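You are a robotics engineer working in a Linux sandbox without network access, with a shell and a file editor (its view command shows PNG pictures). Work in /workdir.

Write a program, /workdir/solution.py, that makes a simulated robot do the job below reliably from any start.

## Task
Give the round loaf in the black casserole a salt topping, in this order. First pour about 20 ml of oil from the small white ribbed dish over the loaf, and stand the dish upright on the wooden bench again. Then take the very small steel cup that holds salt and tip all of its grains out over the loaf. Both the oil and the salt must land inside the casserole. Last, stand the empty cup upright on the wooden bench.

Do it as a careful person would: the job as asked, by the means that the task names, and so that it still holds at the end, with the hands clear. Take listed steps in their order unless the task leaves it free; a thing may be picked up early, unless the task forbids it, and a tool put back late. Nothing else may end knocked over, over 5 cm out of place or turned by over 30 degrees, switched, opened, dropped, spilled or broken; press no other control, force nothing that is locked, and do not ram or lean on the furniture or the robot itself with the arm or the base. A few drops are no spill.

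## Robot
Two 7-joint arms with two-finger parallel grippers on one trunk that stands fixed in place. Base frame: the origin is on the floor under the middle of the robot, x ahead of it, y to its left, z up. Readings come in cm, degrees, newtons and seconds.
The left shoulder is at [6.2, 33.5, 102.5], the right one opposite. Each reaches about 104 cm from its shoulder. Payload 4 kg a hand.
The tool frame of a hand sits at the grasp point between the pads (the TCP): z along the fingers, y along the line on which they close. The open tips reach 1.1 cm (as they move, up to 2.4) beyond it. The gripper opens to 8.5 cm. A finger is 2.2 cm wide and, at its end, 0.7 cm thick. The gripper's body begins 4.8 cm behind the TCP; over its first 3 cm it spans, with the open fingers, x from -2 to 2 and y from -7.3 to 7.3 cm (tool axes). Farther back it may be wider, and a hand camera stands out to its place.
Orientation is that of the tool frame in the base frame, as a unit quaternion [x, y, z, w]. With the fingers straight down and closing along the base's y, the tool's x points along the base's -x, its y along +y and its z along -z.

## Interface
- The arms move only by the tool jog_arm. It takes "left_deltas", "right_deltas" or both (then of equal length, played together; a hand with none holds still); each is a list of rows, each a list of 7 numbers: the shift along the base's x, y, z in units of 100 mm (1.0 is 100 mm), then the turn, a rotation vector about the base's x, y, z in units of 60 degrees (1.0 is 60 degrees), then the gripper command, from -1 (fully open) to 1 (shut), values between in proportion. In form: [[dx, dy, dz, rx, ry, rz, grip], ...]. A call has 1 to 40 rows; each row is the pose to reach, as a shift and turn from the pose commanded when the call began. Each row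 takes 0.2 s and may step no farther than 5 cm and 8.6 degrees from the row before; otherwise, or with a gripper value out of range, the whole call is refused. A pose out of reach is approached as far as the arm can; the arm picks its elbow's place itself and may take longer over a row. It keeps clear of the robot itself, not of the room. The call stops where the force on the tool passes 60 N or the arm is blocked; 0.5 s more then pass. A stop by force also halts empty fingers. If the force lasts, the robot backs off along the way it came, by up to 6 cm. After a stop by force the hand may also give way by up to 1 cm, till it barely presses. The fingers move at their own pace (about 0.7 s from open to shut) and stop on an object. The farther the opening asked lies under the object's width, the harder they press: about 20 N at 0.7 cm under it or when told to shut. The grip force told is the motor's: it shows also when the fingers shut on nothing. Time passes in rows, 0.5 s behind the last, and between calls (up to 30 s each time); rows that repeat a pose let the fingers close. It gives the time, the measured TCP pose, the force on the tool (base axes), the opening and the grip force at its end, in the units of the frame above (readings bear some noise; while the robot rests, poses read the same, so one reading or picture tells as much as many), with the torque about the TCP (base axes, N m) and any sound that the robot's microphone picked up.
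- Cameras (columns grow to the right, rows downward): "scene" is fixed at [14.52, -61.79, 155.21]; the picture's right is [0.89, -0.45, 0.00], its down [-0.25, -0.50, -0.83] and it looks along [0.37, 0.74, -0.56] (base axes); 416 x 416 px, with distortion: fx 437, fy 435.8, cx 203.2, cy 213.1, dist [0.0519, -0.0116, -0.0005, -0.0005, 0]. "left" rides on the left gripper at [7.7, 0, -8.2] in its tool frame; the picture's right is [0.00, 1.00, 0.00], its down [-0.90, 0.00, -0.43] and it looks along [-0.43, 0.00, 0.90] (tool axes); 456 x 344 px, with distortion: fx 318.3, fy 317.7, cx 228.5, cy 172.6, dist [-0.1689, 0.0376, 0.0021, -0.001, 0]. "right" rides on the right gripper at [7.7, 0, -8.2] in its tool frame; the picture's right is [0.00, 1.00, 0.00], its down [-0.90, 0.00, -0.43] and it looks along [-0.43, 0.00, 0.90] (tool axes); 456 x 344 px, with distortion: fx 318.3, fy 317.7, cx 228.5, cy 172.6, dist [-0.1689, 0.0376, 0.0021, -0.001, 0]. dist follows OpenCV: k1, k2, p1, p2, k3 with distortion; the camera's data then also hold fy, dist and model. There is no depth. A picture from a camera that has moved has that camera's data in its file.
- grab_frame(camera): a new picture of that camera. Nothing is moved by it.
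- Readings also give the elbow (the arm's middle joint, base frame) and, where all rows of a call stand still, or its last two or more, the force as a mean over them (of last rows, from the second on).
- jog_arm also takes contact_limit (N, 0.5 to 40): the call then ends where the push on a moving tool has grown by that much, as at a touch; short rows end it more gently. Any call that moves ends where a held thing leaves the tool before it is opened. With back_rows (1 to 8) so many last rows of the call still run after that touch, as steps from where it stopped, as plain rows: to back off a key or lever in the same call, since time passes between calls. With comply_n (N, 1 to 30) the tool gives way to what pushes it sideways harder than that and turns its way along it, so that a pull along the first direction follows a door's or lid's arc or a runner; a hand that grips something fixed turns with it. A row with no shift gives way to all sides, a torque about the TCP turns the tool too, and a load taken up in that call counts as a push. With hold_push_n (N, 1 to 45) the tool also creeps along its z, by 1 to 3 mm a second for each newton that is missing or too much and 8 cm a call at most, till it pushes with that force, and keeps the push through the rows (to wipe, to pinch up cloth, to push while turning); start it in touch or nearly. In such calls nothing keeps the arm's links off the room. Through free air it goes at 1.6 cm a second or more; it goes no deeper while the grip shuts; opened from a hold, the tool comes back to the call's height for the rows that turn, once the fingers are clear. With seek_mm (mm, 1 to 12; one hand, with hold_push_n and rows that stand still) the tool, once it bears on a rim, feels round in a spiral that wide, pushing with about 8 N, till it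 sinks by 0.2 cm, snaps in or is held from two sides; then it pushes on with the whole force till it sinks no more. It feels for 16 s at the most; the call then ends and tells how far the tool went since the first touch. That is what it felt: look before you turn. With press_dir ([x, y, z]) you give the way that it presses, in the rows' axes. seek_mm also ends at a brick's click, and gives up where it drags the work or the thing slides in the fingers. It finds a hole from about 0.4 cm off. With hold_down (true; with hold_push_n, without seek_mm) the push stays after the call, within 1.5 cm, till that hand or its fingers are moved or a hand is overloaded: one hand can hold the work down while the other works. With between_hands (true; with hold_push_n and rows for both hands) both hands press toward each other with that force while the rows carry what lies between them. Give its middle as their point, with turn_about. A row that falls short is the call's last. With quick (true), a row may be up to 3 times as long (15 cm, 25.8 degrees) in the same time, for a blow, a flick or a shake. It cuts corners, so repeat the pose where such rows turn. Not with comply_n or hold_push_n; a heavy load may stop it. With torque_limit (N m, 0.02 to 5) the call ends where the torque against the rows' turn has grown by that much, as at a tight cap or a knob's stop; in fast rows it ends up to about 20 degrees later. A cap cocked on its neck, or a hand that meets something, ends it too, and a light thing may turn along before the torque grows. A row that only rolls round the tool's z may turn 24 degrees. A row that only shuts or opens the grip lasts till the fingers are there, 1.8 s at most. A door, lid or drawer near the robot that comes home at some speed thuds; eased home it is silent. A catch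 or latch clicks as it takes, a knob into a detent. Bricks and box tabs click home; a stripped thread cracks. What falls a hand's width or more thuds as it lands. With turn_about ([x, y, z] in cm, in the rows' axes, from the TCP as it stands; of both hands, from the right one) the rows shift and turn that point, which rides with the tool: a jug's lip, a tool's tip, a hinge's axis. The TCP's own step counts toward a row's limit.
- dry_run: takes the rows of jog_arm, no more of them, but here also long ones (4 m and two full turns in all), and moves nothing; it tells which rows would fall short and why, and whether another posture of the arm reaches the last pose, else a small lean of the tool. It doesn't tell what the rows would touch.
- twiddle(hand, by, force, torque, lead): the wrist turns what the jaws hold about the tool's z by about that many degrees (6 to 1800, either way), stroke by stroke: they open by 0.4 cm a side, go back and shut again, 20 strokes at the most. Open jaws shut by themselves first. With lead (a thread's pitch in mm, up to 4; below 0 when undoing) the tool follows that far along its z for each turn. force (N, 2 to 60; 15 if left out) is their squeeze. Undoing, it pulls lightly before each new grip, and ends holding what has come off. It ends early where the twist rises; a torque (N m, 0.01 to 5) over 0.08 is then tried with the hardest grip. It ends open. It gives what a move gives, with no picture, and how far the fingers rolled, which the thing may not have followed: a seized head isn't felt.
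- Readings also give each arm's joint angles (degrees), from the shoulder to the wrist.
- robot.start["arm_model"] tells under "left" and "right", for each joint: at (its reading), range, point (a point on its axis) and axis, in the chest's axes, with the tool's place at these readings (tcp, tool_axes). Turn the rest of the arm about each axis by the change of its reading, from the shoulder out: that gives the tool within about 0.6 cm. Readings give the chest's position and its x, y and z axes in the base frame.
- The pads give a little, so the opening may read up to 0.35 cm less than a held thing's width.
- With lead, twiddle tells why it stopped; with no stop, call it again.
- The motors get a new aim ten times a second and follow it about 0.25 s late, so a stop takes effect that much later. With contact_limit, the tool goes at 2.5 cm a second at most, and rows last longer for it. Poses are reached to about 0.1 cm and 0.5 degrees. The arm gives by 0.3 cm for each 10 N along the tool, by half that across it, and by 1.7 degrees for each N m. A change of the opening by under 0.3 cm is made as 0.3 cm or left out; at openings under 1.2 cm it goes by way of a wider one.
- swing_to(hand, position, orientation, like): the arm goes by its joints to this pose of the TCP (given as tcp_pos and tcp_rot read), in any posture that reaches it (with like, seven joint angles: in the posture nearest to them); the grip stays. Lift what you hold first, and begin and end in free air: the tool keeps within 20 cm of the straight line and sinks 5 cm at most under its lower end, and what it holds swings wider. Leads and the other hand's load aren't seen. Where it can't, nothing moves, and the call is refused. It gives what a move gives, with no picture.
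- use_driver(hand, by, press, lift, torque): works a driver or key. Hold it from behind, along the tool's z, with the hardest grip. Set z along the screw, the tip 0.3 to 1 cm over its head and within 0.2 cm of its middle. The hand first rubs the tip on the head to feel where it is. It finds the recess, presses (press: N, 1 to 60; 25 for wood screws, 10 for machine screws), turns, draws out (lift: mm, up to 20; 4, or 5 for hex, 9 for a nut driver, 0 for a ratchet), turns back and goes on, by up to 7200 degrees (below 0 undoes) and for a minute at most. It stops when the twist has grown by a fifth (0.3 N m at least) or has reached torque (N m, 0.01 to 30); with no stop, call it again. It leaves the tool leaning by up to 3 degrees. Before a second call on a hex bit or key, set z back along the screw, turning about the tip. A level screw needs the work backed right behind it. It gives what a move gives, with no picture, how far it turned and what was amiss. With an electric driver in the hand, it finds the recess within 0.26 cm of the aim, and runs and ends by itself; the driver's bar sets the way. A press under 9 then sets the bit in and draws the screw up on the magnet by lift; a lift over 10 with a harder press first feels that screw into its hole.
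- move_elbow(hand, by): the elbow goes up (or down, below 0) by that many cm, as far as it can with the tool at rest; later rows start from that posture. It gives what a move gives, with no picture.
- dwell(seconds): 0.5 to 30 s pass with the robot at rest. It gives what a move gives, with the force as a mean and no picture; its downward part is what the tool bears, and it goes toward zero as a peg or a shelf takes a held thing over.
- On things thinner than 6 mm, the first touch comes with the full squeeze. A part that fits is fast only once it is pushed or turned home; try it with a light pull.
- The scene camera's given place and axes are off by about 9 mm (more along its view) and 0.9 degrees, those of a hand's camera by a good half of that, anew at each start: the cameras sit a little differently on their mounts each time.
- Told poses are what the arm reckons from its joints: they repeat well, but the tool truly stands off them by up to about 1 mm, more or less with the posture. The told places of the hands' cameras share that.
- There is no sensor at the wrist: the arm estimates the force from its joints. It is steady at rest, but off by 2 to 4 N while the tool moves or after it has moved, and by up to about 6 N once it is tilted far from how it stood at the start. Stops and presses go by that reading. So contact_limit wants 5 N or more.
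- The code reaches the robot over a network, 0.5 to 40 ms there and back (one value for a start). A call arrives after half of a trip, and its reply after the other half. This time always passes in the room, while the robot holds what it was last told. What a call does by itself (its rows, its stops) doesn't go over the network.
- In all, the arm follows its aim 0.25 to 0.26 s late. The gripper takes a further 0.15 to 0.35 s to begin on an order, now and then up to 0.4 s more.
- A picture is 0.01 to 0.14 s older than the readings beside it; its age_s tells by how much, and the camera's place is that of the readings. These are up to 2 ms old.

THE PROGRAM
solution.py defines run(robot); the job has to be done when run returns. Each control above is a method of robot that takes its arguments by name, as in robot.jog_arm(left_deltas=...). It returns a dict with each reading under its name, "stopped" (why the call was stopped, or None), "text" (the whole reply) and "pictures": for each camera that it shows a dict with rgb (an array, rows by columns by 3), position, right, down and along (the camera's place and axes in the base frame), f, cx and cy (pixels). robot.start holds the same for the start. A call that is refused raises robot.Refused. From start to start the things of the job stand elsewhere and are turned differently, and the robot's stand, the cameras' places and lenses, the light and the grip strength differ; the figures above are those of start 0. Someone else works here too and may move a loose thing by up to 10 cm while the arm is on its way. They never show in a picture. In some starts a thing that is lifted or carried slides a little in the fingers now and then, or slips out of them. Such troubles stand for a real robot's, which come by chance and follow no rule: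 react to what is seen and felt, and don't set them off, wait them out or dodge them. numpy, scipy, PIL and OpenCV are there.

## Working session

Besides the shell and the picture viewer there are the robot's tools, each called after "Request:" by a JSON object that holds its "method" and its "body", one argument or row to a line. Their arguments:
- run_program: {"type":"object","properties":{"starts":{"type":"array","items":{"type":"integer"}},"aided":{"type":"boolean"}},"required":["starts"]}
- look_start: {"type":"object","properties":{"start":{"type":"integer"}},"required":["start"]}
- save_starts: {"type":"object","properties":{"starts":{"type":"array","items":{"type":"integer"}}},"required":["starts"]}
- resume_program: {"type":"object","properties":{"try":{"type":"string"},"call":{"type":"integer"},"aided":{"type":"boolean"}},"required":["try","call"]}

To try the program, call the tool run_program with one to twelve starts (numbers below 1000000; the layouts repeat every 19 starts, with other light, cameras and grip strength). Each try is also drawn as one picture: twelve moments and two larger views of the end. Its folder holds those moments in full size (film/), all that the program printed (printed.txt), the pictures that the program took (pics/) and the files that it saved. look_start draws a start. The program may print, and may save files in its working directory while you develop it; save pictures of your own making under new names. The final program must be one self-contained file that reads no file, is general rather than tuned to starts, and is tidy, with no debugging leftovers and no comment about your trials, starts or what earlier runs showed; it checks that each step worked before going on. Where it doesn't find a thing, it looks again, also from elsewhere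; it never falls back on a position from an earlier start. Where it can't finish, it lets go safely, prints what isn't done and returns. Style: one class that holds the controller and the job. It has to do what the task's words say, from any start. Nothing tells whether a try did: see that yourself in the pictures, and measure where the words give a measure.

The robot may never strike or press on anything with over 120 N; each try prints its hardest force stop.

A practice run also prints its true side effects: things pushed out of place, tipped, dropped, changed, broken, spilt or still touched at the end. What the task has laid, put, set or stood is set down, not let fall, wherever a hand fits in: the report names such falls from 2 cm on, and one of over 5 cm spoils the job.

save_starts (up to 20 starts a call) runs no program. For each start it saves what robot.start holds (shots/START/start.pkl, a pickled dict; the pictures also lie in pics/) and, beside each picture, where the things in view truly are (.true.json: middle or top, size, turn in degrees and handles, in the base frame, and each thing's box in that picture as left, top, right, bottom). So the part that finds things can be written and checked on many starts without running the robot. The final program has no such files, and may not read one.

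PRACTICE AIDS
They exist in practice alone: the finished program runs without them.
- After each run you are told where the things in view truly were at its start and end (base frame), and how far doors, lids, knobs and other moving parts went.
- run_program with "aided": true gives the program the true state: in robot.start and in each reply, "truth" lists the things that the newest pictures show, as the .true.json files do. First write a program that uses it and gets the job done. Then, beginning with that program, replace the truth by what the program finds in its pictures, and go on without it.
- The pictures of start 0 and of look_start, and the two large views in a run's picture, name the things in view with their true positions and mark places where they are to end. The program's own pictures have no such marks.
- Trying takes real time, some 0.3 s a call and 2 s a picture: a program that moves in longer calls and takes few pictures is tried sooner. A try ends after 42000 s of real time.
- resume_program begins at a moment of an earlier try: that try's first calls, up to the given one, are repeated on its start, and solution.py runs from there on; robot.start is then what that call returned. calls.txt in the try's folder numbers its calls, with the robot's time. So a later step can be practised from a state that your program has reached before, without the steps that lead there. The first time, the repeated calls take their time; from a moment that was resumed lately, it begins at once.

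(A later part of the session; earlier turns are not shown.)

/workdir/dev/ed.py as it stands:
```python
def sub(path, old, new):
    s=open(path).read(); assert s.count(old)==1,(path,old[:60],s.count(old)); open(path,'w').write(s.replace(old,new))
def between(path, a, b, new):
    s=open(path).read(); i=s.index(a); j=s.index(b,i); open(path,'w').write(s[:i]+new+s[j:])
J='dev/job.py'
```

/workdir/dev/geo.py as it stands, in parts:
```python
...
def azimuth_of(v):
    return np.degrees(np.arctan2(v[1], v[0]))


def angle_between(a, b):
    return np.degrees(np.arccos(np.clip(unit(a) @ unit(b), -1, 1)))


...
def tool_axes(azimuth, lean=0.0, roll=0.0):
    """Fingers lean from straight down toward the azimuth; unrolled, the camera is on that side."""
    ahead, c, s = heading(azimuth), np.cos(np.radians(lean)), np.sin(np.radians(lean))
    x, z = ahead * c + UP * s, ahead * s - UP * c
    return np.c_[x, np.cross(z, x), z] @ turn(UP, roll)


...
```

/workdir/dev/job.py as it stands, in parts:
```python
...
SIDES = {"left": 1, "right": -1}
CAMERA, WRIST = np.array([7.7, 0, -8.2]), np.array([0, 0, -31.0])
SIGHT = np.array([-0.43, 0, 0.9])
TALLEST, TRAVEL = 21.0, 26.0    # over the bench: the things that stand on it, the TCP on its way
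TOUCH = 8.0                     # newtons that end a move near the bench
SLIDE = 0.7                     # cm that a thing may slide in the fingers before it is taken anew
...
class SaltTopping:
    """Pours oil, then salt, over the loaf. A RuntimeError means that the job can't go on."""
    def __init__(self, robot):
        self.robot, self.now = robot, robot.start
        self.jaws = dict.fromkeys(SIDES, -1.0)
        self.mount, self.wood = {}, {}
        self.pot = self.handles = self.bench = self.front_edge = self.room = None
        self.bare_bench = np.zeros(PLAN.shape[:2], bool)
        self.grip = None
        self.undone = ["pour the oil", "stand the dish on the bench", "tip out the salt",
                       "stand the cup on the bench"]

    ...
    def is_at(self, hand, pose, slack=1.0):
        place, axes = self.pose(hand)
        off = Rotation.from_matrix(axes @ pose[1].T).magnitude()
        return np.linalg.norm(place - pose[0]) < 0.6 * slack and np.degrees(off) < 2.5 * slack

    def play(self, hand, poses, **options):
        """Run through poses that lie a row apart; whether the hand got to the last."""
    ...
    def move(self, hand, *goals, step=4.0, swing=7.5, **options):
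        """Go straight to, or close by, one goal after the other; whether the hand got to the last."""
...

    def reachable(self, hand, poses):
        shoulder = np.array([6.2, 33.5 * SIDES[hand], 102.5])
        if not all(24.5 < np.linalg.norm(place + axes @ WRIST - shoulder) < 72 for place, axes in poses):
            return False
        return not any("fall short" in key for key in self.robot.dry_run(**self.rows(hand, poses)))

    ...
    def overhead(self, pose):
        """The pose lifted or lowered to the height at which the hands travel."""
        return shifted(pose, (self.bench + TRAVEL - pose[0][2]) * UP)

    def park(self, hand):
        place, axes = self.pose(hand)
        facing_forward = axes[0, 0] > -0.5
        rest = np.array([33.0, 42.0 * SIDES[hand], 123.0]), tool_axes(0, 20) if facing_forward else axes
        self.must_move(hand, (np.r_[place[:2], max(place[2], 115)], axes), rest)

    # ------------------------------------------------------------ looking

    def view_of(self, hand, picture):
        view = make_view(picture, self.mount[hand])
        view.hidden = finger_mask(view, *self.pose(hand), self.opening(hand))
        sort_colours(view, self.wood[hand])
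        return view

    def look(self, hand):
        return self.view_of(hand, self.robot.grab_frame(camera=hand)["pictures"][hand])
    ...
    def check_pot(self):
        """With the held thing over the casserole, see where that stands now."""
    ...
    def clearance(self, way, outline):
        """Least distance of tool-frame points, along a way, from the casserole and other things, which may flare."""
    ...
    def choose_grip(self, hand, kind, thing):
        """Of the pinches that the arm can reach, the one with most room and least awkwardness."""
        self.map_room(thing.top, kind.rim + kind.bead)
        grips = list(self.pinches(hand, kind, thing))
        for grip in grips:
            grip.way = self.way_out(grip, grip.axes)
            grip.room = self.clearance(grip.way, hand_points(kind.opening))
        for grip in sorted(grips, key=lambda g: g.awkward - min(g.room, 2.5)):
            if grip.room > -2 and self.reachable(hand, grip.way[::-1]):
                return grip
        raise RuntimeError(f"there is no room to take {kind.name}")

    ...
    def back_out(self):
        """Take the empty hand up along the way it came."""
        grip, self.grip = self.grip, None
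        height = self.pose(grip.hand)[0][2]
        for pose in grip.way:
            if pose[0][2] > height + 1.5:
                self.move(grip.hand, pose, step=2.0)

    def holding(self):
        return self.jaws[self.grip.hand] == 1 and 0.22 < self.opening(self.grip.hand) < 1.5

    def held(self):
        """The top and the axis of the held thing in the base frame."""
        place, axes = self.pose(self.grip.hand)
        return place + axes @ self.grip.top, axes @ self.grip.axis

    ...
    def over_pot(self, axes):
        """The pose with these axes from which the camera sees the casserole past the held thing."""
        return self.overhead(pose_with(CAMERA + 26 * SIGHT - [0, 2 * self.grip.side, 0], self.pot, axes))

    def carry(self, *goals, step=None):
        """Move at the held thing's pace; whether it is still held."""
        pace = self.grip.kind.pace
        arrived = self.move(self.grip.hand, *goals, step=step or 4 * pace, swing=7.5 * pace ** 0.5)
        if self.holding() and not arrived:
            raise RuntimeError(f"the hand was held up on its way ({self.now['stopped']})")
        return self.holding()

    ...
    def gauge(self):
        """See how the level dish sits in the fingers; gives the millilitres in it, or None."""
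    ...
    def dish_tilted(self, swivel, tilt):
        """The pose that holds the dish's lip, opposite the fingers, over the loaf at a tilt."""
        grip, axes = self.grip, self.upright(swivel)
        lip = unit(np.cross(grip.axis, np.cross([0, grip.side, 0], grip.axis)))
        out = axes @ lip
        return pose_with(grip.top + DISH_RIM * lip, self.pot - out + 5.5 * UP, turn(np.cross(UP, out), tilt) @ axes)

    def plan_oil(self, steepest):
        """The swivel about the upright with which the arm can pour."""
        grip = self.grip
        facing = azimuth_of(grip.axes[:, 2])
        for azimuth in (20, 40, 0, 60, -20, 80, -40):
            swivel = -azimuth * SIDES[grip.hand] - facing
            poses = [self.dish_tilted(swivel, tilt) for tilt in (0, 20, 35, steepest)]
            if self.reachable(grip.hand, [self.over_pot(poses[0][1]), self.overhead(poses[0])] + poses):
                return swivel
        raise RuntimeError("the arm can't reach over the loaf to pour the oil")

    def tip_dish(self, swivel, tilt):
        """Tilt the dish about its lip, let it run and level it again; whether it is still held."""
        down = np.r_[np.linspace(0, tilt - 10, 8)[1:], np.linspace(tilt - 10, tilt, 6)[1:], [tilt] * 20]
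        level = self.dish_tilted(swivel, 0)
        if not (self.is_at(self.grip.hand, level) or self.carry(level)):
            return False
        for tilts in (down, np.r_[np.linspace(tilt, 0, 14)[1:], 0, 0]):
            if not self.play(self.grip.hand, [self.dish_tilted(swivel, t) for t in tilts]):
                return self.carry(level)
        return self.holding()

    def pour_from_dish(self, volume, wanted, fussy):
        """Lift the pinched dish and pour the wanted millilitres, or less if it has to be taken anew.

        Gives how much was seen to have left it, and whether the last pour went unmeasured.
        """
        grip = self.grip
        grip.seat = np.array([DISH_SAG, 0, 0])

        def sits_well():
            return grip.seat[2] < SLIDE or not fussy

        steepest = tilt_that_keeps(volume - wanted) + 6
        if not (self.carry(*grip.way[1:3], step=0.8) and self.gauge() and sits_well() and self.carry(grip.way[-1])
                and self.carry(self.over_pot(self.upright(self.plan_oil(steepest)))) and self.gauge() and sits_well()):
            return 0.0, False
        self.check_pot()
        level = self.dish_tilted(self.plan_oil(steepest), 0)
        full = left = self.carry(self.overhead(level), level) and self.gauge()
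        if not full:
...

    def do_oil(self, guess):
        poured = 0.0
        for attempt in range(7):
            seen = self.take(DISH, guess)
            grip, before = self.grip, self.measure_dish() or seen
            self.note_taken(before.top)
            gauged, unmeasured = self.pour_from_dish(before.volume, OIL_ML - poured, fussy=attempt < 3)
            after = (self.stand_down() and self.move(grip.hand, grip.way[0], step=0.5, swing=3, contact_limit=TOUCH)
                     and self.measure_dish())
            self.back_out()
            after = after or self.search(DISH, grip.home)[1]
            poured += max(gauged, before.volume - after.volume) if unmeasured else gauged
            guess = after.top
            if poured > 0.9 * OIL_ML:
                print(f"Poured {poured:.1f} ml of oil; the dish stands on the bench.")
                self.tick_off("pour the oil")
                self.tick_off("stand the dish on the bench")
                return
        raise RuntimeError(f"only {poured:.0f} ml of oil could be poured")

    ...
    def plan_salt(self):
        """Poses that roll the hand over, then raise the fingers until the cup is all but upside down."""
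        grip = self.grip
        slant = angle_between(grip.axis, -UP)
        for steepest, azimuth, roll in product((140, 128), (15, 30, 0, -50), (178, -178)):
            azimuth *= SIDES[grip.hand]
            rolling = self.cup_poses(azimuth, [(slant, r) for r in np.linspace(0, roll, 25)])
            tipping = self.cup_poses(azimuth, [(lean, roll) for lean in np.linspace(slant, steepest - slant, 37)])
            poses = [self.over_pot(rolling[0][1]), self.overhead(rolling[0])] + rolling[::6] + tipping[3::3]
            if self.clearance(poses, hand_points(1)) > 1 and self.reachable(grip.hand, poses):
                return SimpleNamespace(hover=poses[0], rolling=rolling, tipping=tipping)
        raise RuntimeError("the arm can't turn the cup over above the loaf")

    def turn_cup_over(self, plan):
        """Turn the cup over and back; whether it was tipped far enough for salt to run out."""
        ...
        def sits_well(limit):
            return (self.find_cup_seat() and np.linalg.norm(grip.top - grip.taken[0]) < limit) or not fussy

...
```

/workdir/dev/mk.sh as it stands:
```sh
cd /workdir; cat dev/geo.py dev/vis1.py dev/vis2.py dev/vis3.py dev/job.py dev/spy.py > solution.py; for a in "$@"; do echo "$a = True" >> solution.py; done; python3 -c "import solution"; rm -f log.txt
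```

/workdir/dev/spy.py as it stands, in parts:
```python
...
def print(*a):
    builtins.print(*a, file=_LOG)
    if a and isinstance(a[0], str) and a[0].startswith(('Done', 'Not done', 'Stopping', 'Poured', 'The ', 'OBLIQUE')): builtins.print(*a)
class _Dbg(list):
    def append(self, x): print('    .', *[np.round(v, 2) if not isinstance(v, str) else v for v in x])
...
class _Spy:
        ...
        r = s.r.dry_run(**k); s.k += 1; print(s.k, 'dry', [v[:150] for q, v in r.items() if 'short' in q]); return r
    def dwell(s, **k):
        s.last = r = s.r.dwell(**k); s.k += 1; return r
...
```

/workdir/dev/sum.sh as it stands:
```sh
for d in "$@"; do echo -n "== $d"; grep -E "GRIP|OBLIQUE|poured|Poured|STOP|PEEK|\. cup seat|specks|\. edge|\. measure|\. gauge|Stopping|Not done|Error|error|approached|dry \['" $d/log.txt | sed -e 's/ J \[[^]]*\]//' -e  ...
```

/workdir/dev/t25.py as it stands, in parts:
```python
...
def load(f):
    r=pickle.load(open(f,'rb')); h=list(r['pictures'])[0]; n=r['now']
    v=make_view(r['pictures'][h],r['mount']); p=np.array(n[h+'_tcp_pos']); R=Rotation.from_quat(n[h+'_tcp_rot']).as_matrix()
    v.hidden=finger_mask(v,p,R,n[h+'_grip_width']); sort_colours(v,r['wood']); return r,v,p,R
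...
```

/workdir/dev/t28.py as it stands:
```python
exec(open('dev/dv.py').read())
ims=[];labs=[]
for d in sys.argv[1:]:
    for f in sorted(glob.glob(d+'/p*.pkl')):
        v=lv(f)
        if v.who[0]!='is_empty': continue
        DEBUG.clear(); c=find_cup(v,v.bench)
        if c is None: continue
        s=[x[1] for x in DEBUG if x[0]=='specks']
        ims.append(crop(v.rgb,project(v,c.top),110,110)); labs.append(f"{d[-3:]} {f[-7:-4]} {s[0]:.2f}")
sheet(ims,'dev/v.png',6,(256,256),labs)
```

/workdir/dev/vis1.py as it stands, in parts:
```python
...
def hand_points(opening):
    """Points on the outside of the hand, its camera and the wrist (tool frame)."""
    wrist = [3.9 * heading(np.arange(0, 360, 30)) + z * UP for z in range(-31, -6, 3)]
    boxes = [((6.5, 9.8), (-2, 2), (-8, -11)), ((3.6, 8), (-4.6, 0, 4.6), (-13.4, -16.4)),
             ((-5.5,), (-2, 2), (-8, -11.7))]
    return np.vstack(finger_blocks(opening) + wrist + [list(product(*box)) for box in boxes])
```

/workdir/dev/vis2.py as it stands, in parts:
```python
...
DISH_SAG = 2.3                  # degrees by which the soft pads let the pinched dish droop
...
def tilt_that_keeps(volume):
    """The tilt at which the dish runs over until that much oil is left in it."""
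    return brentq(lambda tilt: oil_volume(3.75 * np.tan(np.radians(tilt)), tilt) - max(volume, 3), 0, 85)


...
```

```bash
cd /workdir && sed -n '/GRIP the salt/,$p' runs/036_start116/log.txt | cut -c1-230 | head -40; sh dev/sum.sh runs/036_* | grep -E "^salt|^==" | cut -c1-330
```

```text
GRIP the salt cup [43.49 28.86 89.86] 0 az 24 side 1 room 2.74 w 0.8 force 33.9
91 PIC p19 ['do_salt', 'run', 'run']
    . cup 0.88 0.97
92 t=163.8 l n=3 [42.01, 31.35, 91.09] w 0.8 J [ 151   -5  163  145   93  -12 -103   10   33  144]    
93 t=166.3 l n=10 [41.74, 32.81, 96.21] w 0.8 J [ 130    5  150  139  130  -26 -138    5   29  144]    
94 PIC p20 ['find_cup_seat', 'sits_well', 'tip_out_cup']
    . cup seat 0.97 0.09 4.0
95 t=168.6 l n=8 [41.77, 32.79, 112.83] w 0.73 J [ 110   23  149  114  140  -69 -152    2   17  141]    
96 dry ['row 1, 2, 3, 4 (row 1: joint 6, 7 at its end (1 is at the shoulder); short by 7.5 cm and 9.0 degrees; another posture of the arm reaches the last pose']
97 dry ['row 1, 2, 3, 4, 5, 6, 7, 8, 9, 10, 11, 12, 13, 14, 15, 16, 17, 18, 19 (row 1: joint 6, 7 at its end (1 is at the shoulder); short by 7.5 cm and 9.0 de']
98 dry ['row 1, 2, 3, 4, 19 (row 1: joint 6, 7 at its end (1 is at the shoulder); short by 11.0 cm and 20.0 degrees; another posture of the arm reaches the las']
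99 dry ['row 1, 2, 3, 4, 5, 6, 7 (row 1: joint 6, 7 at its end (1 is at the shoulder); short by 11.0 cm and 20.0 degrees; another posture of the arm reaches th']
100 dry ['row 1, 2, 3 (row 1: joint 6, 7 at its end (1 is at the shoulder); short by 2.6 cm and 2.0 degrees; another posture of the arm reaches the last pose)']
101 dry ['row 1, 2, 3, 4, 5, 6, 7, 8, 9, 10, 11, 12, 13, 14, 15, 16, 17, 18, 19 (row 1: joint 6, 7 at its end (1 is at the shoulder); short by 2.6 cm and 2.0 de']
102 dry []
103 t=171.8 l n=10 [54.87, 15.13, 112.77] w 0.73 J [ 154  -14  137   86  172  -60 -176   15   36  143]    
104 PIC p21 ['find_cup_seat', 'sits_well', 'tip_out_cup']
    . cup seat 0.98 0.3 10.51
105 PIC p22 ['check_pot', 'tip_out_cup', 'do_salt']
    . pot 0.86 0.96
106 dry ['row 1, 2, 3, 4, 5, 6, 7, 8, 9, 10, 11, 12, 13, 14, 15, 16, 17, 18, 19 (row 1: joint 1, 7 at its end (1 is at the shoulder); short by 3.1 cm and 62.0 d']
107 dry ['row 1, 2, 3, 4, 5, 6, 7, 8, 9, 10, 11, 12, 13, 14, 15, 16, 17, 18, 19 (row 1: joint 1, 7 at its end (1 is at the shoulder); short by 3.1 cm and 62.0 d']
108 dry ['row 1, 2, 3, 4, 5, 6, 7, 8, 9, 10, 11, 12, 13, 14, 15, 16, 17, 18, 19 (row 1: joint 1, 7 at its end (1 is at the shoulder); short by 3.7 cm and 76.0 d']
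109 dry ['row 1, 2, 3, 4, 5, 6, 7, 8, 9, 10, 11, 12, 13, 14, 15, 16, 17, 18, 19 (row 1: joint 1, 7 at its end (1 is at the shoulder); short by 3.7 cm and 76.0 d']
110 dry ['row 1, 2, 3, 4, 5, 6, 7, 8, 9, 10, 11, 12, 13, 14, 15, 16, 17, 18, 19 (row 1: joint 1, 7 at its end (1 is at the shoulder); short by 2.6 cm and 47.0 d']
111 dry ['row 1, 2, 3, 4, 5, 6, 7, 8, 9, 10, 11, 12, 13, 14, 15, 16, 17, 18, 19 (row 1: joint 1, 7 at its end (1 is at the shoulder); short by 2.6 cm and 47.0 d']
112 dry ['row 1, 2, 3, 5, 6, 7 (row 1: joint 7 at its end (1 is at the shoulder); short by 1.4 cm and 5.0 degrees; another posture of the arm reaches the last p']
113 dry ['row 1, 2, 3, 4, 5, 6, 7, 8, 9, 10, 11, 12, 13, 14, 15, 16, 17, 18, 19 (row 1: joint 7 at its end (1 is at the shoulder); short by 1.4 cm and 5.0 degre']
114 dry ['row 1, 2, 3, 4, 5, 6, 7, 8, 9, 10, 11, 12, 13, 14, 15, 16, 17, 18, 19 (row 1: joint 1, 7 at its end (1 is at the shoulder); short by 3.1 cm and 62.0 d']
115 dry ['row 1, 2, 3, 4, 5, 6, 7, 8, 9, 10, 11, 12, 13, 14, 15, 16, 17, 18, 19 (row 1: joint 1, 7 at its end (1 is at the shoulder); short by 3.1 cm and 62.0 d']
116 dry ['row 1, 2, 3, 4, 5, 6, 7, 8, 9, 10, 11, 12, 13, 14, 15, 16, 17, 18, 19 (row 1: joint 1, 7 at its end (1 is at the shoulder); short by 3.7 cm and 76.0 d']
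117 dry ['row 1, 2, 3, 4, 5, 6, 7, 8, 9, 10, 11, 12, 13, 14, 15, 16, 17, 18, 19 (row 1: joint 1, 7 at its end (1 is at the shoulder); short by 3.7 cm and 76.0 d']
118 dry ['row 1, 2, 3, 4, 5, 6, 7, 8, 9, 10, 11, 12, 13, 14, 15, 16, 17, 18, 19 (row 1: joint 1, 7 at its end (1 is at the shoulder); short by 2.6 cm and 47.0 d']
119 dry ['row 1, 2, 3, 4, 5, 6, 7, 8, 9, 10, 11, 12, 13, 14, 15, 16, 17, 18, 19 (row 1: joint 1, 7 at its end (1 is at the shoulder); short by 2.6 cm and 47.0 d']
120 dry ['row 1, 2, 3, 5, 6, 7 (row 1: joint 7 at its end (1 is at the shoulder); short by 1.4 cm and 5.0 degrees; another posture of the arm reaches the last p']
121 dry ['row 1, 2, 3, 4, 5, 6, 7, 8, 9, 10, 11, 12, 13, 14, 15, 16, 17, 18, 19 (row 1: joint 7 at its end (1 is at the shoulder); short by 1.4 cm and 5.0 degre']
Stopping: the arm can't turn the cup over above the loaf
122 dry []
    . edge 38.07 1.23 [44.75 28.96 90.08]
123 dry []
== runs/036_start112specks 0.31 0.33; OBLIQUE [69.7, 69.2]; 
salt cup [46.87 25.03 89.95] 0 az -39 side -1 room 3.46 w 0.68 force 34.8; cup seat 1.0 0.34 3.84; cup seat 1.0 0.62 7.16; edge 38.25 -1.87 [46.79 24.81 90.13]; cup seat 1.0 0.35 4.43; cup seat 1.0 0.3 4.25; specks 0.15 0.23; specks 0.15 0.14; specks 0.25 0.23; 
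salt cup [46.68 24.7 89.91] 0 az -39 side -1 room 3.29 w 0.68 force 34.7; cup seat 1.0 0.36 3.52; cup seat 0.97 0.68 6.16; edge 38.25 -1.65 [46.58 24.52 90.14]; cup seat 1.0 0.51 7.42; cup seat 1.0 0.48 7.05; specks 0.18 0.23; specks 0.04 0.14; 
== runs/036_start113specks 0.36 0.36; OBLIQUE [77.9, 77.9]; 
salt cup [50.27 25.41 89.93] 0 az -24 side -1 room 3.45 w 0.73 force 33.7; cup seat 1.0 0.13 2.03; cup seat 1.0 0.47 4.8; edge 43.0 -0.55 [50.23 25.22 90.1 ]; cup seat 1.0 0.25 3.05; cup seat 1.0 0.21 3.3; specks 0.46 0.23; specks 0.26 0.13; specks 0.32 0.23; 
salt cup [50.26 25.11 89.93] 0 az -24 side -1 room 3.34 w 0.73 force 33.4; cup seat 1.0 0.19 2.56; cup seat 1.0 0.47 5.16; edge 43.0 -0.54 [50.22 25.04 90.09]; cup seat 1.0 0.27 3.32; cup seat 1.0 0.29 3.61; specks 0.04 0.23; specks 0.04 0.13; 
== runs/036_start114specks 0.37 0.34; OBLIQUE [77.9]; 
salt cup [49.95 26.32 89.93] 0 az -9 side -1 room 2.08 w 0.77 force 33.7; cup seat 1.0 0.17 1.94; cup seat 1.0 0.48 5.92; edge 38.47 -4.75 [49.9 26.21 90.07]; cup seat 0.98 0.16 2.41; cup seat 0.97 0.22 3.15; specks 0.08 0.24; 
== runs/036_start115specks 0.4 0.32; OBLIQUE [83.4]; 
salt cup [40.45 30.99 89.94] 0 az -9 side -1 room 5.52 w 0.73 force 43.6; cup seat 1.0 0.14 1.81; cup seat 1.0 0.48 4.82; edge 33.77 -0.02 [40.47 30.84 90.11]; cup seat 1.0 0.29 2.46; cup seat 1.0 0.21 1.13; specks 0.04 0.23; specks 0.04 0.14; 
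== runs/036_start116specks 0.84 0.33; OBLIQUE [78.5]; 
salt cup [43.49 28.86 89.86] 0 az 24 side 1 room 2.74 w 0.8 force 33.9; cup seat 0.97 0.09 4.0; dry-short; dry-short; dry-short; dry-short; dry-short; dry-short; cup seat 0.98 0.3 10.51; dry-short; dry-short; dry-short; dry-short; dry-short; dry-short; dry-short; dry-short; dry-short; dry-short; dry-short; dry-short; dry-short; 
== runs/036_start117specks 0.7 0.34; OBLIQUE [80.9, 78.3]; 
salt cup [41.95 24.4 89.9 ] 0 az -24 side -1 room 4.77 w 0.85 force 36.5; cup seat 1.0 0.15 2.83; cup seat 1.0 0.48 6.08; edge 33.7 -1.44 [41.82 24.3 90.07]; cup seat 1.0 0.23 4.55; cup seat 1.0 0.22 4.83; specks 0.06 0.24; specks 0.04 0.14; 
== runs/036_start118specks 0.43 0.34; OBLIQUE [76.9, 76.5]; 
salt cup [45.68 31.23 89.94] 0 az -24 side -1 room 3.94 w 0.76 force 38.9; cup seat 1.0 0.19 2.53; cup seat 1.0 0.71 10.93; edge 38.2 -0.72 [45.6 31.11 90.11]; cup seat 1.0 1.63 16.87; cup seat 1.0 1.54 17.7; specks 0.05 0.24; specks 0.04 0.14; 
== runs/036_start124specks 0.54 0.32; OBLIQUE [76.2, 75.9]; 
salt cup [38.67 30.75 89.88] 0 az -9 side -1 room 2.29 w 0.81 force 29.7; cup seat 1.0 0.53 5.58; cup seat 1.0 0.77 11.79; edge 33.47 1.49 [40.15 30.59 90.07]; cup seat 0.97 0.91 15.21; cup seat 1.0 0.77 16.11; specks 0.09 0.24; specks 0.03 0.14; 
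```

```bash
cd /workdir && grep -B22 'GRIP the salt' runs/036_start116/log.txt | grep -E " l n=|dry" | cut -c1-200; sed -n '/Stopping/,$p' runs/036_start116/log.txt | grep " l n=" | cut -c1-200; python3 - <<'EOF'
import pickle,glob
s=pickle.load(open(sorted(glob.glob('shots/*/start.pkl'))[0],'rb'))
for h in('left','right'):
    m=s['arm_model'][h]
    print(h,{k:v for k,v in m.items() if k!='joints'})
    for j in m['joints']: print('  ',j)
EOF
for d in runs/025_* runs/029_* runs/03[56]_*; do grep -B1 'GRIP the salt' $d/log.txt | head -2 | tr '\n' ' ' | sed -e 's/.* J / /' -e 's/GRIP the salt cup//' -e 's/ w .*//' -e "s/^/${d: -3}/"; echo; done
```

```text
75 t=132.4 l n=17 [35.99, 28.01, 123.0] w 8.5 J [ 61  -1  52  73   1 108  80   7  34 145]    
76 t=136.5 l n=18 [39.71, 28.76, 112.63] w 8.5 J [ 41 -16  20 109  16  63 -24  -2  41 143]    
78 dry []
79 t=138.4 l n=6 [41.83, 32.98, 112.78] w 8.5 J [ 39 -21  32 114   8  52 -27  -5  43 142]    
80 t=140.3 l n=3 [41.85, 32.93, 112.78] w 2.42 J [ 39 -21  32 114   8  52 -27  -5  43 142]    
81 t=145.2 l n=8 [41.78, 32.86, 102.4] w 2.42 J [ 41 -16  40 130   4  30 -21  -2  41 143]    
82 t=148.4 l n=5 [41.79, 32.91, 96.23] w 2.42 J [ 59 -11  63 139  -5  15  -8   3  40 144]    
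84 t=151.8 l n=13 [42.3, 31.38, 91.21] w 2.42 J [109 -12 112 145 -10   0  -3  10  40 144]    
86 t=153.5 l n=3 [42.15, 31.37, 91.19] w 2.42 J [108 -12 111 145 -10   0  -3  10  40 144]    
87 t=155.2 l n=3 [42.15, 31.37, 91.19] w 1.19 J [108 -12 111 145 -10   0  -3  10  40 144]    
88 t=155.9 l n=5 [42.15, 31.37, 91.19] w 1.19 J [108 -12 111 145 -10   0  -3  10  40 144]   ['row 1 (row 1: joint 4 at its end (1 is at the shoulder); short by 0.3 cm and 0.0 degrees)'] 
89 t=161.1 l n=5 [42.16, 31.11, 90.55] w 1.19 J [153  -7 164 145  84 -12 -94  11  34 144]    
90 t=162.6 l n=3 [42.17, 31.09, 90.51] w 0.8 J [153  -7 164 145  84 -11 -94  11  34 144]    
124 t=173.4 l n=2 [54.85, 15.17, 112.84] w 0.73 J [ 154  -14  137   86  172  -60 -176   15   36  143]    
125 t=176.7 l n=10 [43.14, 32.89, 112.79] w 0.73 J [ 105   15  133  103  152  -73 -167    4   22  143]    
126 t=178.4 l n=6 [43.09, 32.94, 102.78] w 0.73 J [  86   20  117  119  140  -60 -152    8   18  142]    
127 t=179.8 l n=4 [43.12, 32.81, 96.81] w 0.73 J [  76   16  100  127  137  -46 -149   10   22  143]    
130 t=182.8 l n=12 [43.27, 31.76, 92.92] w 0.73 J [  65   15   84  134  126  -35 -140   12   23  143]    
133 t=186.0 l n=13 [43.45, 31.1, 90.83] w 0.73 J [  55   18   75  136  115  -34 -129   14   23  142]    
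134 t=187.7 l n=3 [43.44, 31.1, 90.83] w 2.31 J [  55   18   75  136  115  -34 -129   14   23  142]    
135 t=189.6 l n=5 [42.96, 32.82, 96.2] w 2.31 J [  93   10  116  138  122  -32 -130    7   25  144]    
136 t=191.1 l n=5 [42.86, 32.83, 102.16] w 2.31 J [  96   21  131  130  128  -52 -137    6   17  142]    
137 t=193.2 l n=8 [42.98, 32.82, 112.81] w 2.31 J [  98   26  142  113  135  -74 -147    5   14  140]    
left {'at': [25.69, 5.84, -7.93, 65.98, 0.87, 108.26, 146.87], 'range': [[-175.0, 175.0], [-126.0, 126.0], [-175.0, 175.0], [2.0, 145.0], [-175.0, 175.0], [-117.0, 117.0], [-175.0, 175.0]], 'point': [[6.0, 33.0, -12.84], [6.23, 33.48, 0.0], [8.44, 33.13, 20.93], [10.02, 31.67, 41.87], [26.21, 20.27, 48.4], [34.61, 14.73, 51.71], [34.59, 14.72, 34.96]], 'axis': [[0.0, 0.0, -1.0], [0.4335, 0.9011, 0.0], [0.0917, -0.0441, 0.9948], [0.553, 0.833, -0.014], [0.7937, -0.5217, 0.3128], [0.5491, 0.8357, 0.0004], [-0.0002, 0.0006, -1.0]], 'slides': [False, False, False, False, False, False, False], 'tcp': [34.59, 14.73, 20.76], 'tool_axes': [[-1.0, 0.0031, 0.0002], [0.0031, 1.0, 0.0006], [-0.0002, 0.0006, -1.0]]}
100 [ 28  25  36 121 -76  32 132  22  25 140]      [58.23 24.52 89.96] 0 az -69 side -1 room 3.27
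101 [ 34   8  12 143  83  17 -82  11  30 144]      [42.8  30.98 89.91] 0 az -24 side -1 room 3.1

103 [ 39   8  17 143  83  16 -82  11  29 144]      [43.29 30.53 89.8 ] 0 az -24 side -1 room 6.9
104 [ 55  15  29 135  64  16 -69  13  24 143]      [46.47 26.   89.92] 0 az -24 side -1 room 3.15
105 [  12   13  -29  139   60   46 -168   15   32  144]      [38.65 30.85 89.91] 0 az 84 side 1 room 5.52
106 [ 39  15  27 134  20   2  -1  15  26 143]      [50.45 26.17 89.92] 0 az -39 side -1 room 3.22
107 [ 40  10  19 141  77  16 -77  12  29 144]      [43.97 30.11 89.85] 0 az -24 side -1 room 3.75
108 [ 46  16  39 135  42   4 -32  15  25 143]      [49.62 32.68 89.87] 0 az -24 side -1 room 3.06
109 [ 26  27  25 113 -68  26 117  24  25 140]      [61.49 19.21 90.05] 0 az -69 side -1 room 1.83
110 [ 44  10  12 141  75  22 -83  12  28 144]      [42.31 26.51 89.88] 0 az -24 side -1 room 5.13
111 [ 36   9  29 142  97   7 -84  12  29 144]      [45.07 35.06 89.85] 0 az -24 side -1 room 5.65
101 [ 34   8  13 144  84  16 -82  11  30 144]      [42.81 30.97 89.91] 0 az -24 side -1 room 3.09
102 [ 14  18  12 126 -37   4  66  19  30 142]      [55.83 31.81 89.95] 0 az -39 side -1 room 3.15
103 [ 35   9  14 142  82  16 -80  12  30 144]      [43.26 30.52 89.79] 0 az -24 side -1 room 6.68
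104 [ 51  14  25 135  64  17 -68  13  25 143]      [46.49 25.97 89.9 ] 0 az -24 side -1 room 3.12
105 [  12   12  -29  139   59   46 -168   15   32  144]      [38.63 30.84 89.91] 0 az 84 side 1 room 5.51
110 [ 44  10  11 141  73  22 -81  12  28 144]      [42.31 26.53 89.87] 0 az -24 side -1 room 5.09
129 [ 43  10  11 141  74  22 -82  12  28 144]      [42.25 26.5  89.9 ] 0 az -24 side -1 room 5.38
112 [ 58  13  41 139  60   1 -45  12  25 143]      [46.87 25.03 89.95] 0 az -39 side -1 room 3.46
113 [ 55  19  35 129  42  12 -44  15  22 142]      [50.27 25.41 89.93] 0 az -24 side -1 room 3.45
114 [ 56  22  32 124  40  23 -58  16  20 141]      [49.95 26.32 89.93] 0 az -9 side -1 room 2.08
115 [ 33  10   0 140  67  31 -88  12  30 144]      [40.45 30.99 89.94] 0 az -9 side -1 room 5.52
116 [153  -7 164 145  84 -11 -94  11  34 144]      [43.49 28.86 89.86] 0 az 24 side 1 room 2.74
117 [ 48  11  11 139  69  25 -81  12  27 144]      [41.95 24.4  89.9 ] 0 az -24 side -1 room 4.77
118 [ 45  11  30 140  80  10 -75  12  27 144]      [45.68 31.23 89.94] 0 az -24 side -1 room 3.94
124 [ 32   9  -6 142  67  34 -92  12  30 144]      [38.67 30.75 89.88] 0 az -9 side -1 room 2.29Traceback (most recent call last):
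  File "<stdin>", line 6, in <module>
KeyError: 'joints'
```

```bash
cd /workdir && grep -E " r n=" runs/036_start116/log.txt | sed -n '2,3p;$p' | cut -c1-120; (cat dev/geo.py dev/vis1.py dev/vis2.py dev/vis3.py dev/job.py; cat <<'EOF'
DEBUG=[]
def run(robot):
    j = SaltTopping(robot); h='left'; j.jaws[h]=0.448
    pose = np.array([60, 33.5, 123.]), tool_axes(0, 70)
    here = j.pose(h)
    print(j.move(h, (np.r_[here[0][:2],123], here[1])), j.now[h+'_joint angles'], j.now[h+'_tcp_pos'])
    print(j.move(h, pose), j.now[h+'_joint angles'], j.now[h+'_tcp_pos'])
    j.now = robot.swing_to(hand=h, position=pose[0].tolist(), orientation=Rotation.from_matrix(pose[1]).as_quat().tolist(), like=[0,-6,0,116,0,0,0])
    print(j.now['text'][:700])
    print(j.move(h, (np.array([33,42,123.]), tool_axes(0,20))), j.now[h+'_joint angles'], j.now[h+'_tcp_pos'])
    print(j.move(h, (np.array([39.7,28.8,113.]), tool_axes(0,25))), j.now[h+'_joint angles'], j.now[h+'_tcp_pos'])
    h='right'; j.jaws[h]=0.2
    pose = np.array([60, -33.5, 123.]), tool_axes(0, 70)
    print(j.move(h, pose), j.now[h+'_joint angles'], j.now[h+'_tcp_pos'])
    j.now = robot.swing_to(hand=h, position=pose[0].tolist(), orientation=Rotation.from_matrix(pose[1]).as_quat().tolist(), like=[0,-6,0,116,0,0,0])
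    print(j.now[h+'_joint angles'], j.now[h+'_tcp_pos'])
    print(j.move(h, (np.array([33,-42,123.]), tool_axes(0,20))), j.now[h+'_joint angles'], j.now[h+'_tcp_pos'])
EOF
) > solution.py
```

```text
4 t=12.5 r n=18 [46.12, -16.42, 112.62] w 8.5 J [ 32   1   1  96  14  62 -36   7 -33 145]    
7 t=15.0 r n=8 [38.6, -9.8, 112.81] w 8.5 J [  62   11  -10  100   50   86 -114   10  -26  144]    
74 t=128.5 r n=12 [33.02, -41.98, 122.99] w 3.39 J [ 66 -34  36  90  30  99 -23  -3 -54 138]    
```

Request:
{"method": "resume_program", "body": {
  "try": "036_start116",
  "call": 137
}}

```text
start 116: the program ran to its end; ended at 219 s after 8 calls; force stops 0; side effects: none; picture: runs/037_start116/film.png
truly, at the start (base frame, cm): oil dish middle [49.5, -16.2, 89.3], turned -139.0 degrees; casserole middle [57.0, 12.0, 92.6], turned 0.0 degrees; timber bench top [63.0, -50.0, 87.0], turned -90.0 degrees; steel measuring cup middle [43.4, 28.9, 88.5], turned -82.0 degrees; jar lid middle [50.4, 47.0, 102.7], turned -90.0 degrees; sourdough loaf middle [56.9, 12.0, 91.0]; wide starter jar middle [50.4, 47.0, 95.2], turned -90.0 degrees; cream mug middle [61.0, 45.4, 102.5], turned 100.0 degrees; process poster board middle [79.7, 5.6, 123.0], turned -90.0 degrees
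truly, at the end (base frame, cm): oil dish middle [49.7, -16.2, 89.3], turned -139.0 degrees; casserole middle [57.0, 12.0, 92.6], turned 0.0 degrees; timber bench top [63.0, -50.0, 87.0], turned -90.0 degrees; steel measuring cup middle [44.7, 29.0, 88.5], turned -91.0 degrees; jar lid middle [50.4, 47.0, 102.7], turned -90.0 degrees; wide starter jar middle [50.4, 47.0, 95.2], turned -90.0 degrees; cream mug middle [61.0, 45.4, 102.5], turned 100.0 degrees; small ribbed bowl lid middle [63.6, 41.9, 96.9], turned -90.0 degrees; sourdough loaf middle [56.9, 12.0, 91.0]; small sieve middle [50.7, -66.6, 106.5], turned -149.0 degrees; small ribbed bowl middle [63.6, 41.9, 92.2], turned -90.0 degrees; salt jar lid middle [56.7, -42.0, 94.7], turned -90.0 degrees; salt jar middle [56.7, -42.0, 91.1], turned -90.0 degrees; red box lid middle [62.6, -66.9, 109.5], turned -95.0 degrees; flour tub lid middle [57.6, -69.2, 104.7], turned -95.0 degrees; small bran box middle [62.6, -66.9, 107.4], turned -95.0 degrees
True [97.9, 23.9, 145.2, 94.0, 138.5, -88.2, -157.0] [42.93, 32.85, 122.97]
True [108.1, 16.4, 129.5, 117.2, 89.9, -25.4, -94.6] [60.0, 33.5, 123.08]
clock: 203.2
left_tcp_pos: [59.96, 33.45, 123.01]
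left_tcp_rot: [0.82, 0.003, 0.572, 0.0]
left_force: [-2.2, -1.2, 2.2]
left_wrist_torque: [0.17, 0.35, 0.23]
left_grip_width: 2.31
left_grip_force: 0.1
left_joint angles: [4.7, -6.5, 5.2, 116.2, -2.8, 0.6, 3.2]
left_elbow: [1.31, 33.91, 144.31]
right_tcp_pos: [33.01, -41.95, 122.98]
right_tcp_rot: [0.985, -0.003, 0.172, 0.001]
right_force: [0.7, 0.1, 0.0]
right_wrist_torque: [-0.11, -0.03, 0.13]
right_grip_width: 3.39
right_grip_force: 0.1
right_joint angles: [66.3, -33.5, 36.2, 89.7, 29.8, 98.5, -22.6]
right_elbow: [-2.61, -54.2, 137.81]
chest position: [0.01, -0.01, 102.48]
chest axes: [[1.0, 0.0, 0.0], [0.0, 1.0, 0.0], [0.0, 0.0, 1.0]]
True [6.0, -18.1, 20.3, 89.5, 1.0, 88.0, 15.0] [33.0, 42.04, 122.99]
True [7.1, -14.2, -2.7, 108.2, 3.8, 61.3, -11.1] [39.7, 28.77, 113.02]
True [66.0, -15.1, 54.1, 117.4, 93.1, 16.0, -85.6] [60.02, -33.54, 123.11]
[9.0, -6.7, 9.4, 116.8, 19.8, -0.5, -18.7] [59.99, -33.47, 122.98]
True [20.6, -19.9, 26.8, 89.3, 7.0, 89.0, 7.6] [32.98, -42.03, 122.98]
```

```bash
cd /workdir && cp dev/job.py dev/old/job_036.py && python3 - <<'EOF'
exec(open('dev/ed.py').read())
sub(J,'''    def reachable(self, hand, poses):
        shoulder = np.array([6.2, 33.5 * SIDES[hand], 102.5])
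        if not all(24.5 < np.linalg.norm(place + axes @ WRIST - shoulder) < 72 for place, axes in poses):
''','''    def stretch(self, hand, pose):
        """The distance from the shoulder to the wrist at a pose."""
        return np.linalg.norm(pose[0] + pose[1] @ WRIST - SHOULDER * [1, SIDES[hand], 1])

    def reachable(self, hand, poses):
        if not all(25 < self.stretch(hand, pose) < 72 for pose in poses):
''')
sub(J,'''CAMERA, WRIST = np.array([7.7, 0, -8.2]), np.array([0, 0, -31.0])
SIGHT = np.array([-0.43, 0, 0.9])
''','''SHOULDER = np.array([6.2, 33.5, 102.5])
CAMERA, SIGHT, WRIST = np.array([[7.7, 0, -8.2], [-0.43, 0, 0.9], [0, 0, -31.0]])      # in the tool frame
''')
sub(J,'''    # ------------------------------------------------------------ looking
''','''    def unwind(self, hand):
        """If an empty arm's joints have wound up, turn them back where shoulder and wrist are straight."""
        joints = np.array(self.now[hand + "_joint angles"])
        if joints[5] > 0 and np.abs(joints[[0, 2, 4]]).max() < 110:
            return
        DEBUG.append(('unwind', joints))
        place, axes = self.pose(hand)
        straight = np.array([58, 33.5 * SIDES[hand], 123.0]), tool_axes(0, 70)
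        self.move(hand, (np.r_[place[:2], 123], axes), straight)
        self.now = self.robot.swing_to(hand=hand, position=straight[0].tolist(), like=[0, -8, 0, 118, 0, 0, 0],
                                       orientation=Rotation.from_matrix(straight[1]).as_quat().tolist())
        self.park(hand)

    # ------------------------------------------------------------ looking
''')
sub(J,'''            grip.room = self.clearance(grip.way, hand_points(kind.opening))
''','''            grip.room = self.clearance(grip.way, hand_points(kind.opening))
            grip.awkward += 0.4 * max(26.5 - self.stretch(hand, grip.way[0]), 0)
            grip.awkward += sum(angle_between(grip.axes[:, 2], fingers) < 20 for fingers in self.dead_ends)
''')
sub(J,'''        self.grip = None
        self.undone''','''        self.grip = None
        self.dead_ends = []     # finger directions of pinches with which the arm couldn't pour
        self.undone''')
sub(J,'''                self.move(grip.hand, pose, step=2.0)

    def holding''','''                self.move(grip.hand, pose, step=2.0)
        self.unwind(grip.hand)

    def holding''')
between(J,'    def plan_oil(','    def do_oil','''    def plan_oil(self, steepest):
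        """The swivel about the upright with which the arm can pour, and the poses that lead there; or None."""
        grip = self.grip
        facing = azimuth_of(grip.axes[:, 2])
        for azimuth in (20, 40, 0, 60, -20, 80, -40):
            swivel = -azimuth * SIDES[grip.hand] - facing
            level, *tilted = (self.dish_tilted(swivel, tilt) for tilt in (0, 20, 35, steepest))
            hover = self.over_pot(level[1])
            if self.reachable(grip.hand, [hover, self.overhead(level), level, *tilted]):
                return SimpleNamespace(swivel=swivel, hover=hover, level=level)
        self.dead_ends.append(grip.axes[:, 2])
        return None

    def tip_dish(self, plan, tilt):
        """Tilt the dish about its lip, let it run and level it again; whether it is still held."""
        down = np.r_[np.linspace(0, tilt - 10, 8)[1:], np.linspace(tilt - 10, tilt, 6)[1:], [tilt] * 20]
        if not (self.is_at(self.grip.hand, plan.level) or self.carry(plan.level)):
            return False
        for tilts in (down, np.r_[np.linspace(tilt, 0, 14)[1:], 0, 0]):
            if not self.play(self.grip.hand, [self.dish_tilted(plan.swivel, t) for t in tilts]):
                return self.carry(plan.level)
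        return self.holding()

    def pour_from_dish(self, volume, wanted, fussy):
        """Lift the pinched dish and pour the wanted millilitres, or less if it has to be taken anew.

        Gives how much was seen to have left it, and whether the last pour went unmeasured.
        """
        grip = self.grip
        grip.seat = np.array([DISH_SAG, 0, 0])
        steepest = tilt_that_keeps(volume - wanted) + 6

        def next_plan():
            return (grip.seat[2] < SLIDE or not fussy) and self.plan_oil(steepest)

        plan = self.carry(*grip.way[1:3], step=0.8) and self.gauge() and self.carry(grip.way[-1]) and next_plan()
        if not (plan and self.carry(plan.hover) and self.gauge()):
            return 0.0, False
        self.check_pot()
        plan = next_plan()
        full = left = plan and self.carry(self.overhead(plan.level), plan.level) and self.gauge()
        if not full:
            return 0.0, False
        tilt = tilt_that_keeps(full - 0.75 * wanted + 3)
        for _ in range(8):
            plan = full - left < wanted - 1.2 and next_plan()
            if not plan:
                break
            last, left = left, self.tip_dish(plan, tilt) and self.gauge()
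            DEBUG.append(('poured', tilt, left and full - left or 0))
            if not left or left > last + 3:
                return full - last, True
            tilt += max(tilt_that_keeps(full - wanted + 1.5) - tilt_that_keeps(left), 0.4)
        return full - left, False

''')
sub(J,'''        raise RuntimeError("the arm can't turn the cup over above the loaf")
''','''        self.dead_ends.append(grip.axes[:, 2])
        return None
''')
sub(J,'''"""Poses that roll the hand over, then raise the fingers until the cup is all but upside down."""''','''"""Poses that roll the hand over, then raise the fingers until the cup is all but upside down; or None."""''')
EOF
sed -n '/def tip_out_cup/,/def is_empty/p' dev/job.py
```

```text
    def tip_out_cup(self, fussy):
        """Lift the cup and tip it out over the loaf, unless it has to be taken anew; whether it was tipped."""
        grip = self.grip

        def sits_well(limit):
            return (self.find_cup_seat() and np.linalg.norm(grip.top - grip.taken[0]) < limit) or not fussy

        if not (self.carry(*grip.way[1:3], step=0.8) and sits_well(SLIDE) and self.carry(grip.way[-1])
                and self.carry(self.plan_salt().hover) and sits_well(1.5 * SLIDE)):
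            return False
        self.check_pot()
        plan = self.plan_salt()
        return self.carry(self.overhead(plan.rolling[0]), plan.rolling[0]) and self.turn_cup_over(plan)

    def is_empty(self, hand, cup):
```

```bash
cd /workdir && python3 - <<'EOF'
exec(open('dev/ed.py').read())
sub(J,'''and self.gauge() and self.carry(grip.way[-1]) and next_plan()
        if not (plan and self.carry(plan.hover) and self.gauge()):''','''and self.gauge() and next_plan()
        if not (plan and self.carry(grip.way[-1], plan.hover) and self.gauge()):''')
sub(J,'''        if not (self.carry(*grip.way[1:3], step=0.8) and sits_well(SLIDE) and self.carry(grip.way[-1])
                and self.carry(self.plan_salt().hover) and sits_well(1.5 * SLIDE)):
            return False
        self.check_pot()
        plan = self.plan_salt()
        return self.carry(self.overhead(plan.rolling[0]), plan.rolling[0]) and self.turn_cup_over(plan)
''','''        plan = self.carry(*grip.way[1:3], step=0.8) and sits_well(SLIDE) and self.plan_salt()
        if not (plan and self.carry(grip.way[-1], plan.hover) and sits_well(1.5 * SLIDE)):
            return False
        self.check_pot()
        plan = self.plan_salt()
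        return bool(plan) and self.carry(self.overhead(plan.rolling[0]), plan.rolling[0]) and self.turn_cup_over(plan)
''')
sub('dev/spy.py','''    def dwell(s, **k):''','''    def swing_to(s, **k):
        s.last = r = s.r.swing_to(**k); s.k += 1; print(s.k, 'SWING', r[k['hand'] + '_joint angles']); return r
    def dwell(s, **k):''')
EOF
sed -i 's/|specks|/|specks|unwind|SWING|/' dev/sum.sh; sh dev/mk.sh; python3 dev/t28.py runs/036_*
```

```text
(no output)
```

View /workdir/dev/v.png

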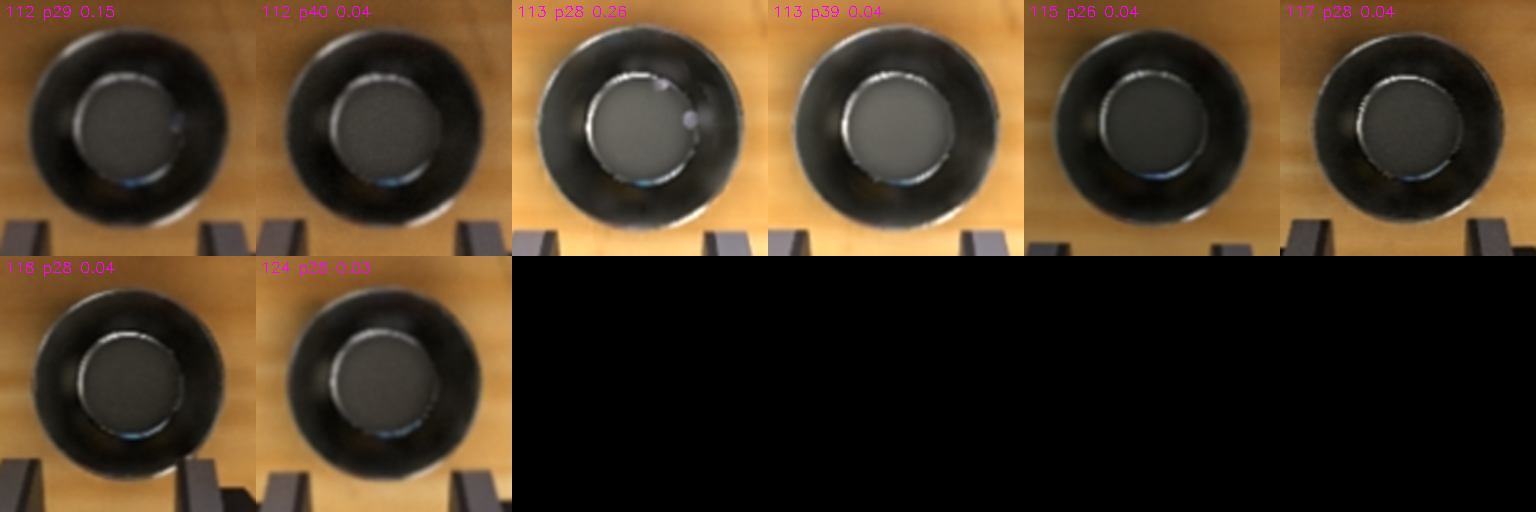

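Request:
{"method": "run_program", "body": {
  "starts": [116]
}}

```text
start 116: the program ran to its end; ended at 207 s after 115 calls; force stops 0; side effects: none; picture: runs/038_start116/film.png
truly, at the start (base frame, cm): oil dish middle [49.5, -16.2, 89.3], turned -139.0 degrees; casserole middle [57.0, 12.0, 92.6], turned 0.0 degrees; timber bench top [63.0, -50.0, 87.0], turned -90.0 degrees; steel measuring cup middle [43.4, 28.9, 88.5], turned -82.0 degrees; jar lid middle [50.4, 47.0, 102.7], turned -90.0 degrees; sourdough loaf middle [56.9, 12.0, 91.0]; wide starter jar middle [50.4, 47.0, 95.2], turned -90.0 degrees; cream mug middle [61.0, 45.4, 102.5], turned 100.0 degrees; process poster board middle [79.7, 5.6, 123.0], turned -90.0 degrees
truly, at the end (base frame, cm): oil dish middle [49.6, -16.2, 89.3], turned -140.0 degrees; casserole middle [57.0, 12.0, 92.6], turned 0.0 degrees; timber bench top [63.0, -50.0, 87.0], turned -90.0 degrees; steel measuring cup middle [44.7, 28.7, 88.5], turned -90.0 degrees; jar lid middle [50.4, 47.0, 102.7], turned -90.0 degrees; wide starter jar middle [50.4, 47.0, 95.2], turned -90.0 degrees; small sieve middle [50.7, -66.6, 106.5], turned -149.0 degrees; cream mug middle [61.0, 45.4, 102.5], turned 100.0 degrees; salt jar lid middle [56.7, -42.0, 94.7], turned -90.0 degrees; small ribbed bowl lid middle [63.6, 41.9, 96.9], turned -90.0 degrees; salt jar middle [56.7, -42.0, 91.1], turned -90.0 degrees; red box lid middle [62.6, -66.9, 109.5], turned -95.0 degrees; flour tub lid middle [57.6, -69.2, 104.7], turned -95.0 degrees; small bran box middle [62.6, -66.9, 107.4], turned -95.0 degrees; small ribbed bowl middle [63.6, 41.9, 92.2], turned -90.0 degrees
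Poured 19.7 ml of oil; the dish stands on the bench.
The salt is tipped out; the empty cup stands on the bench.
Done.
```

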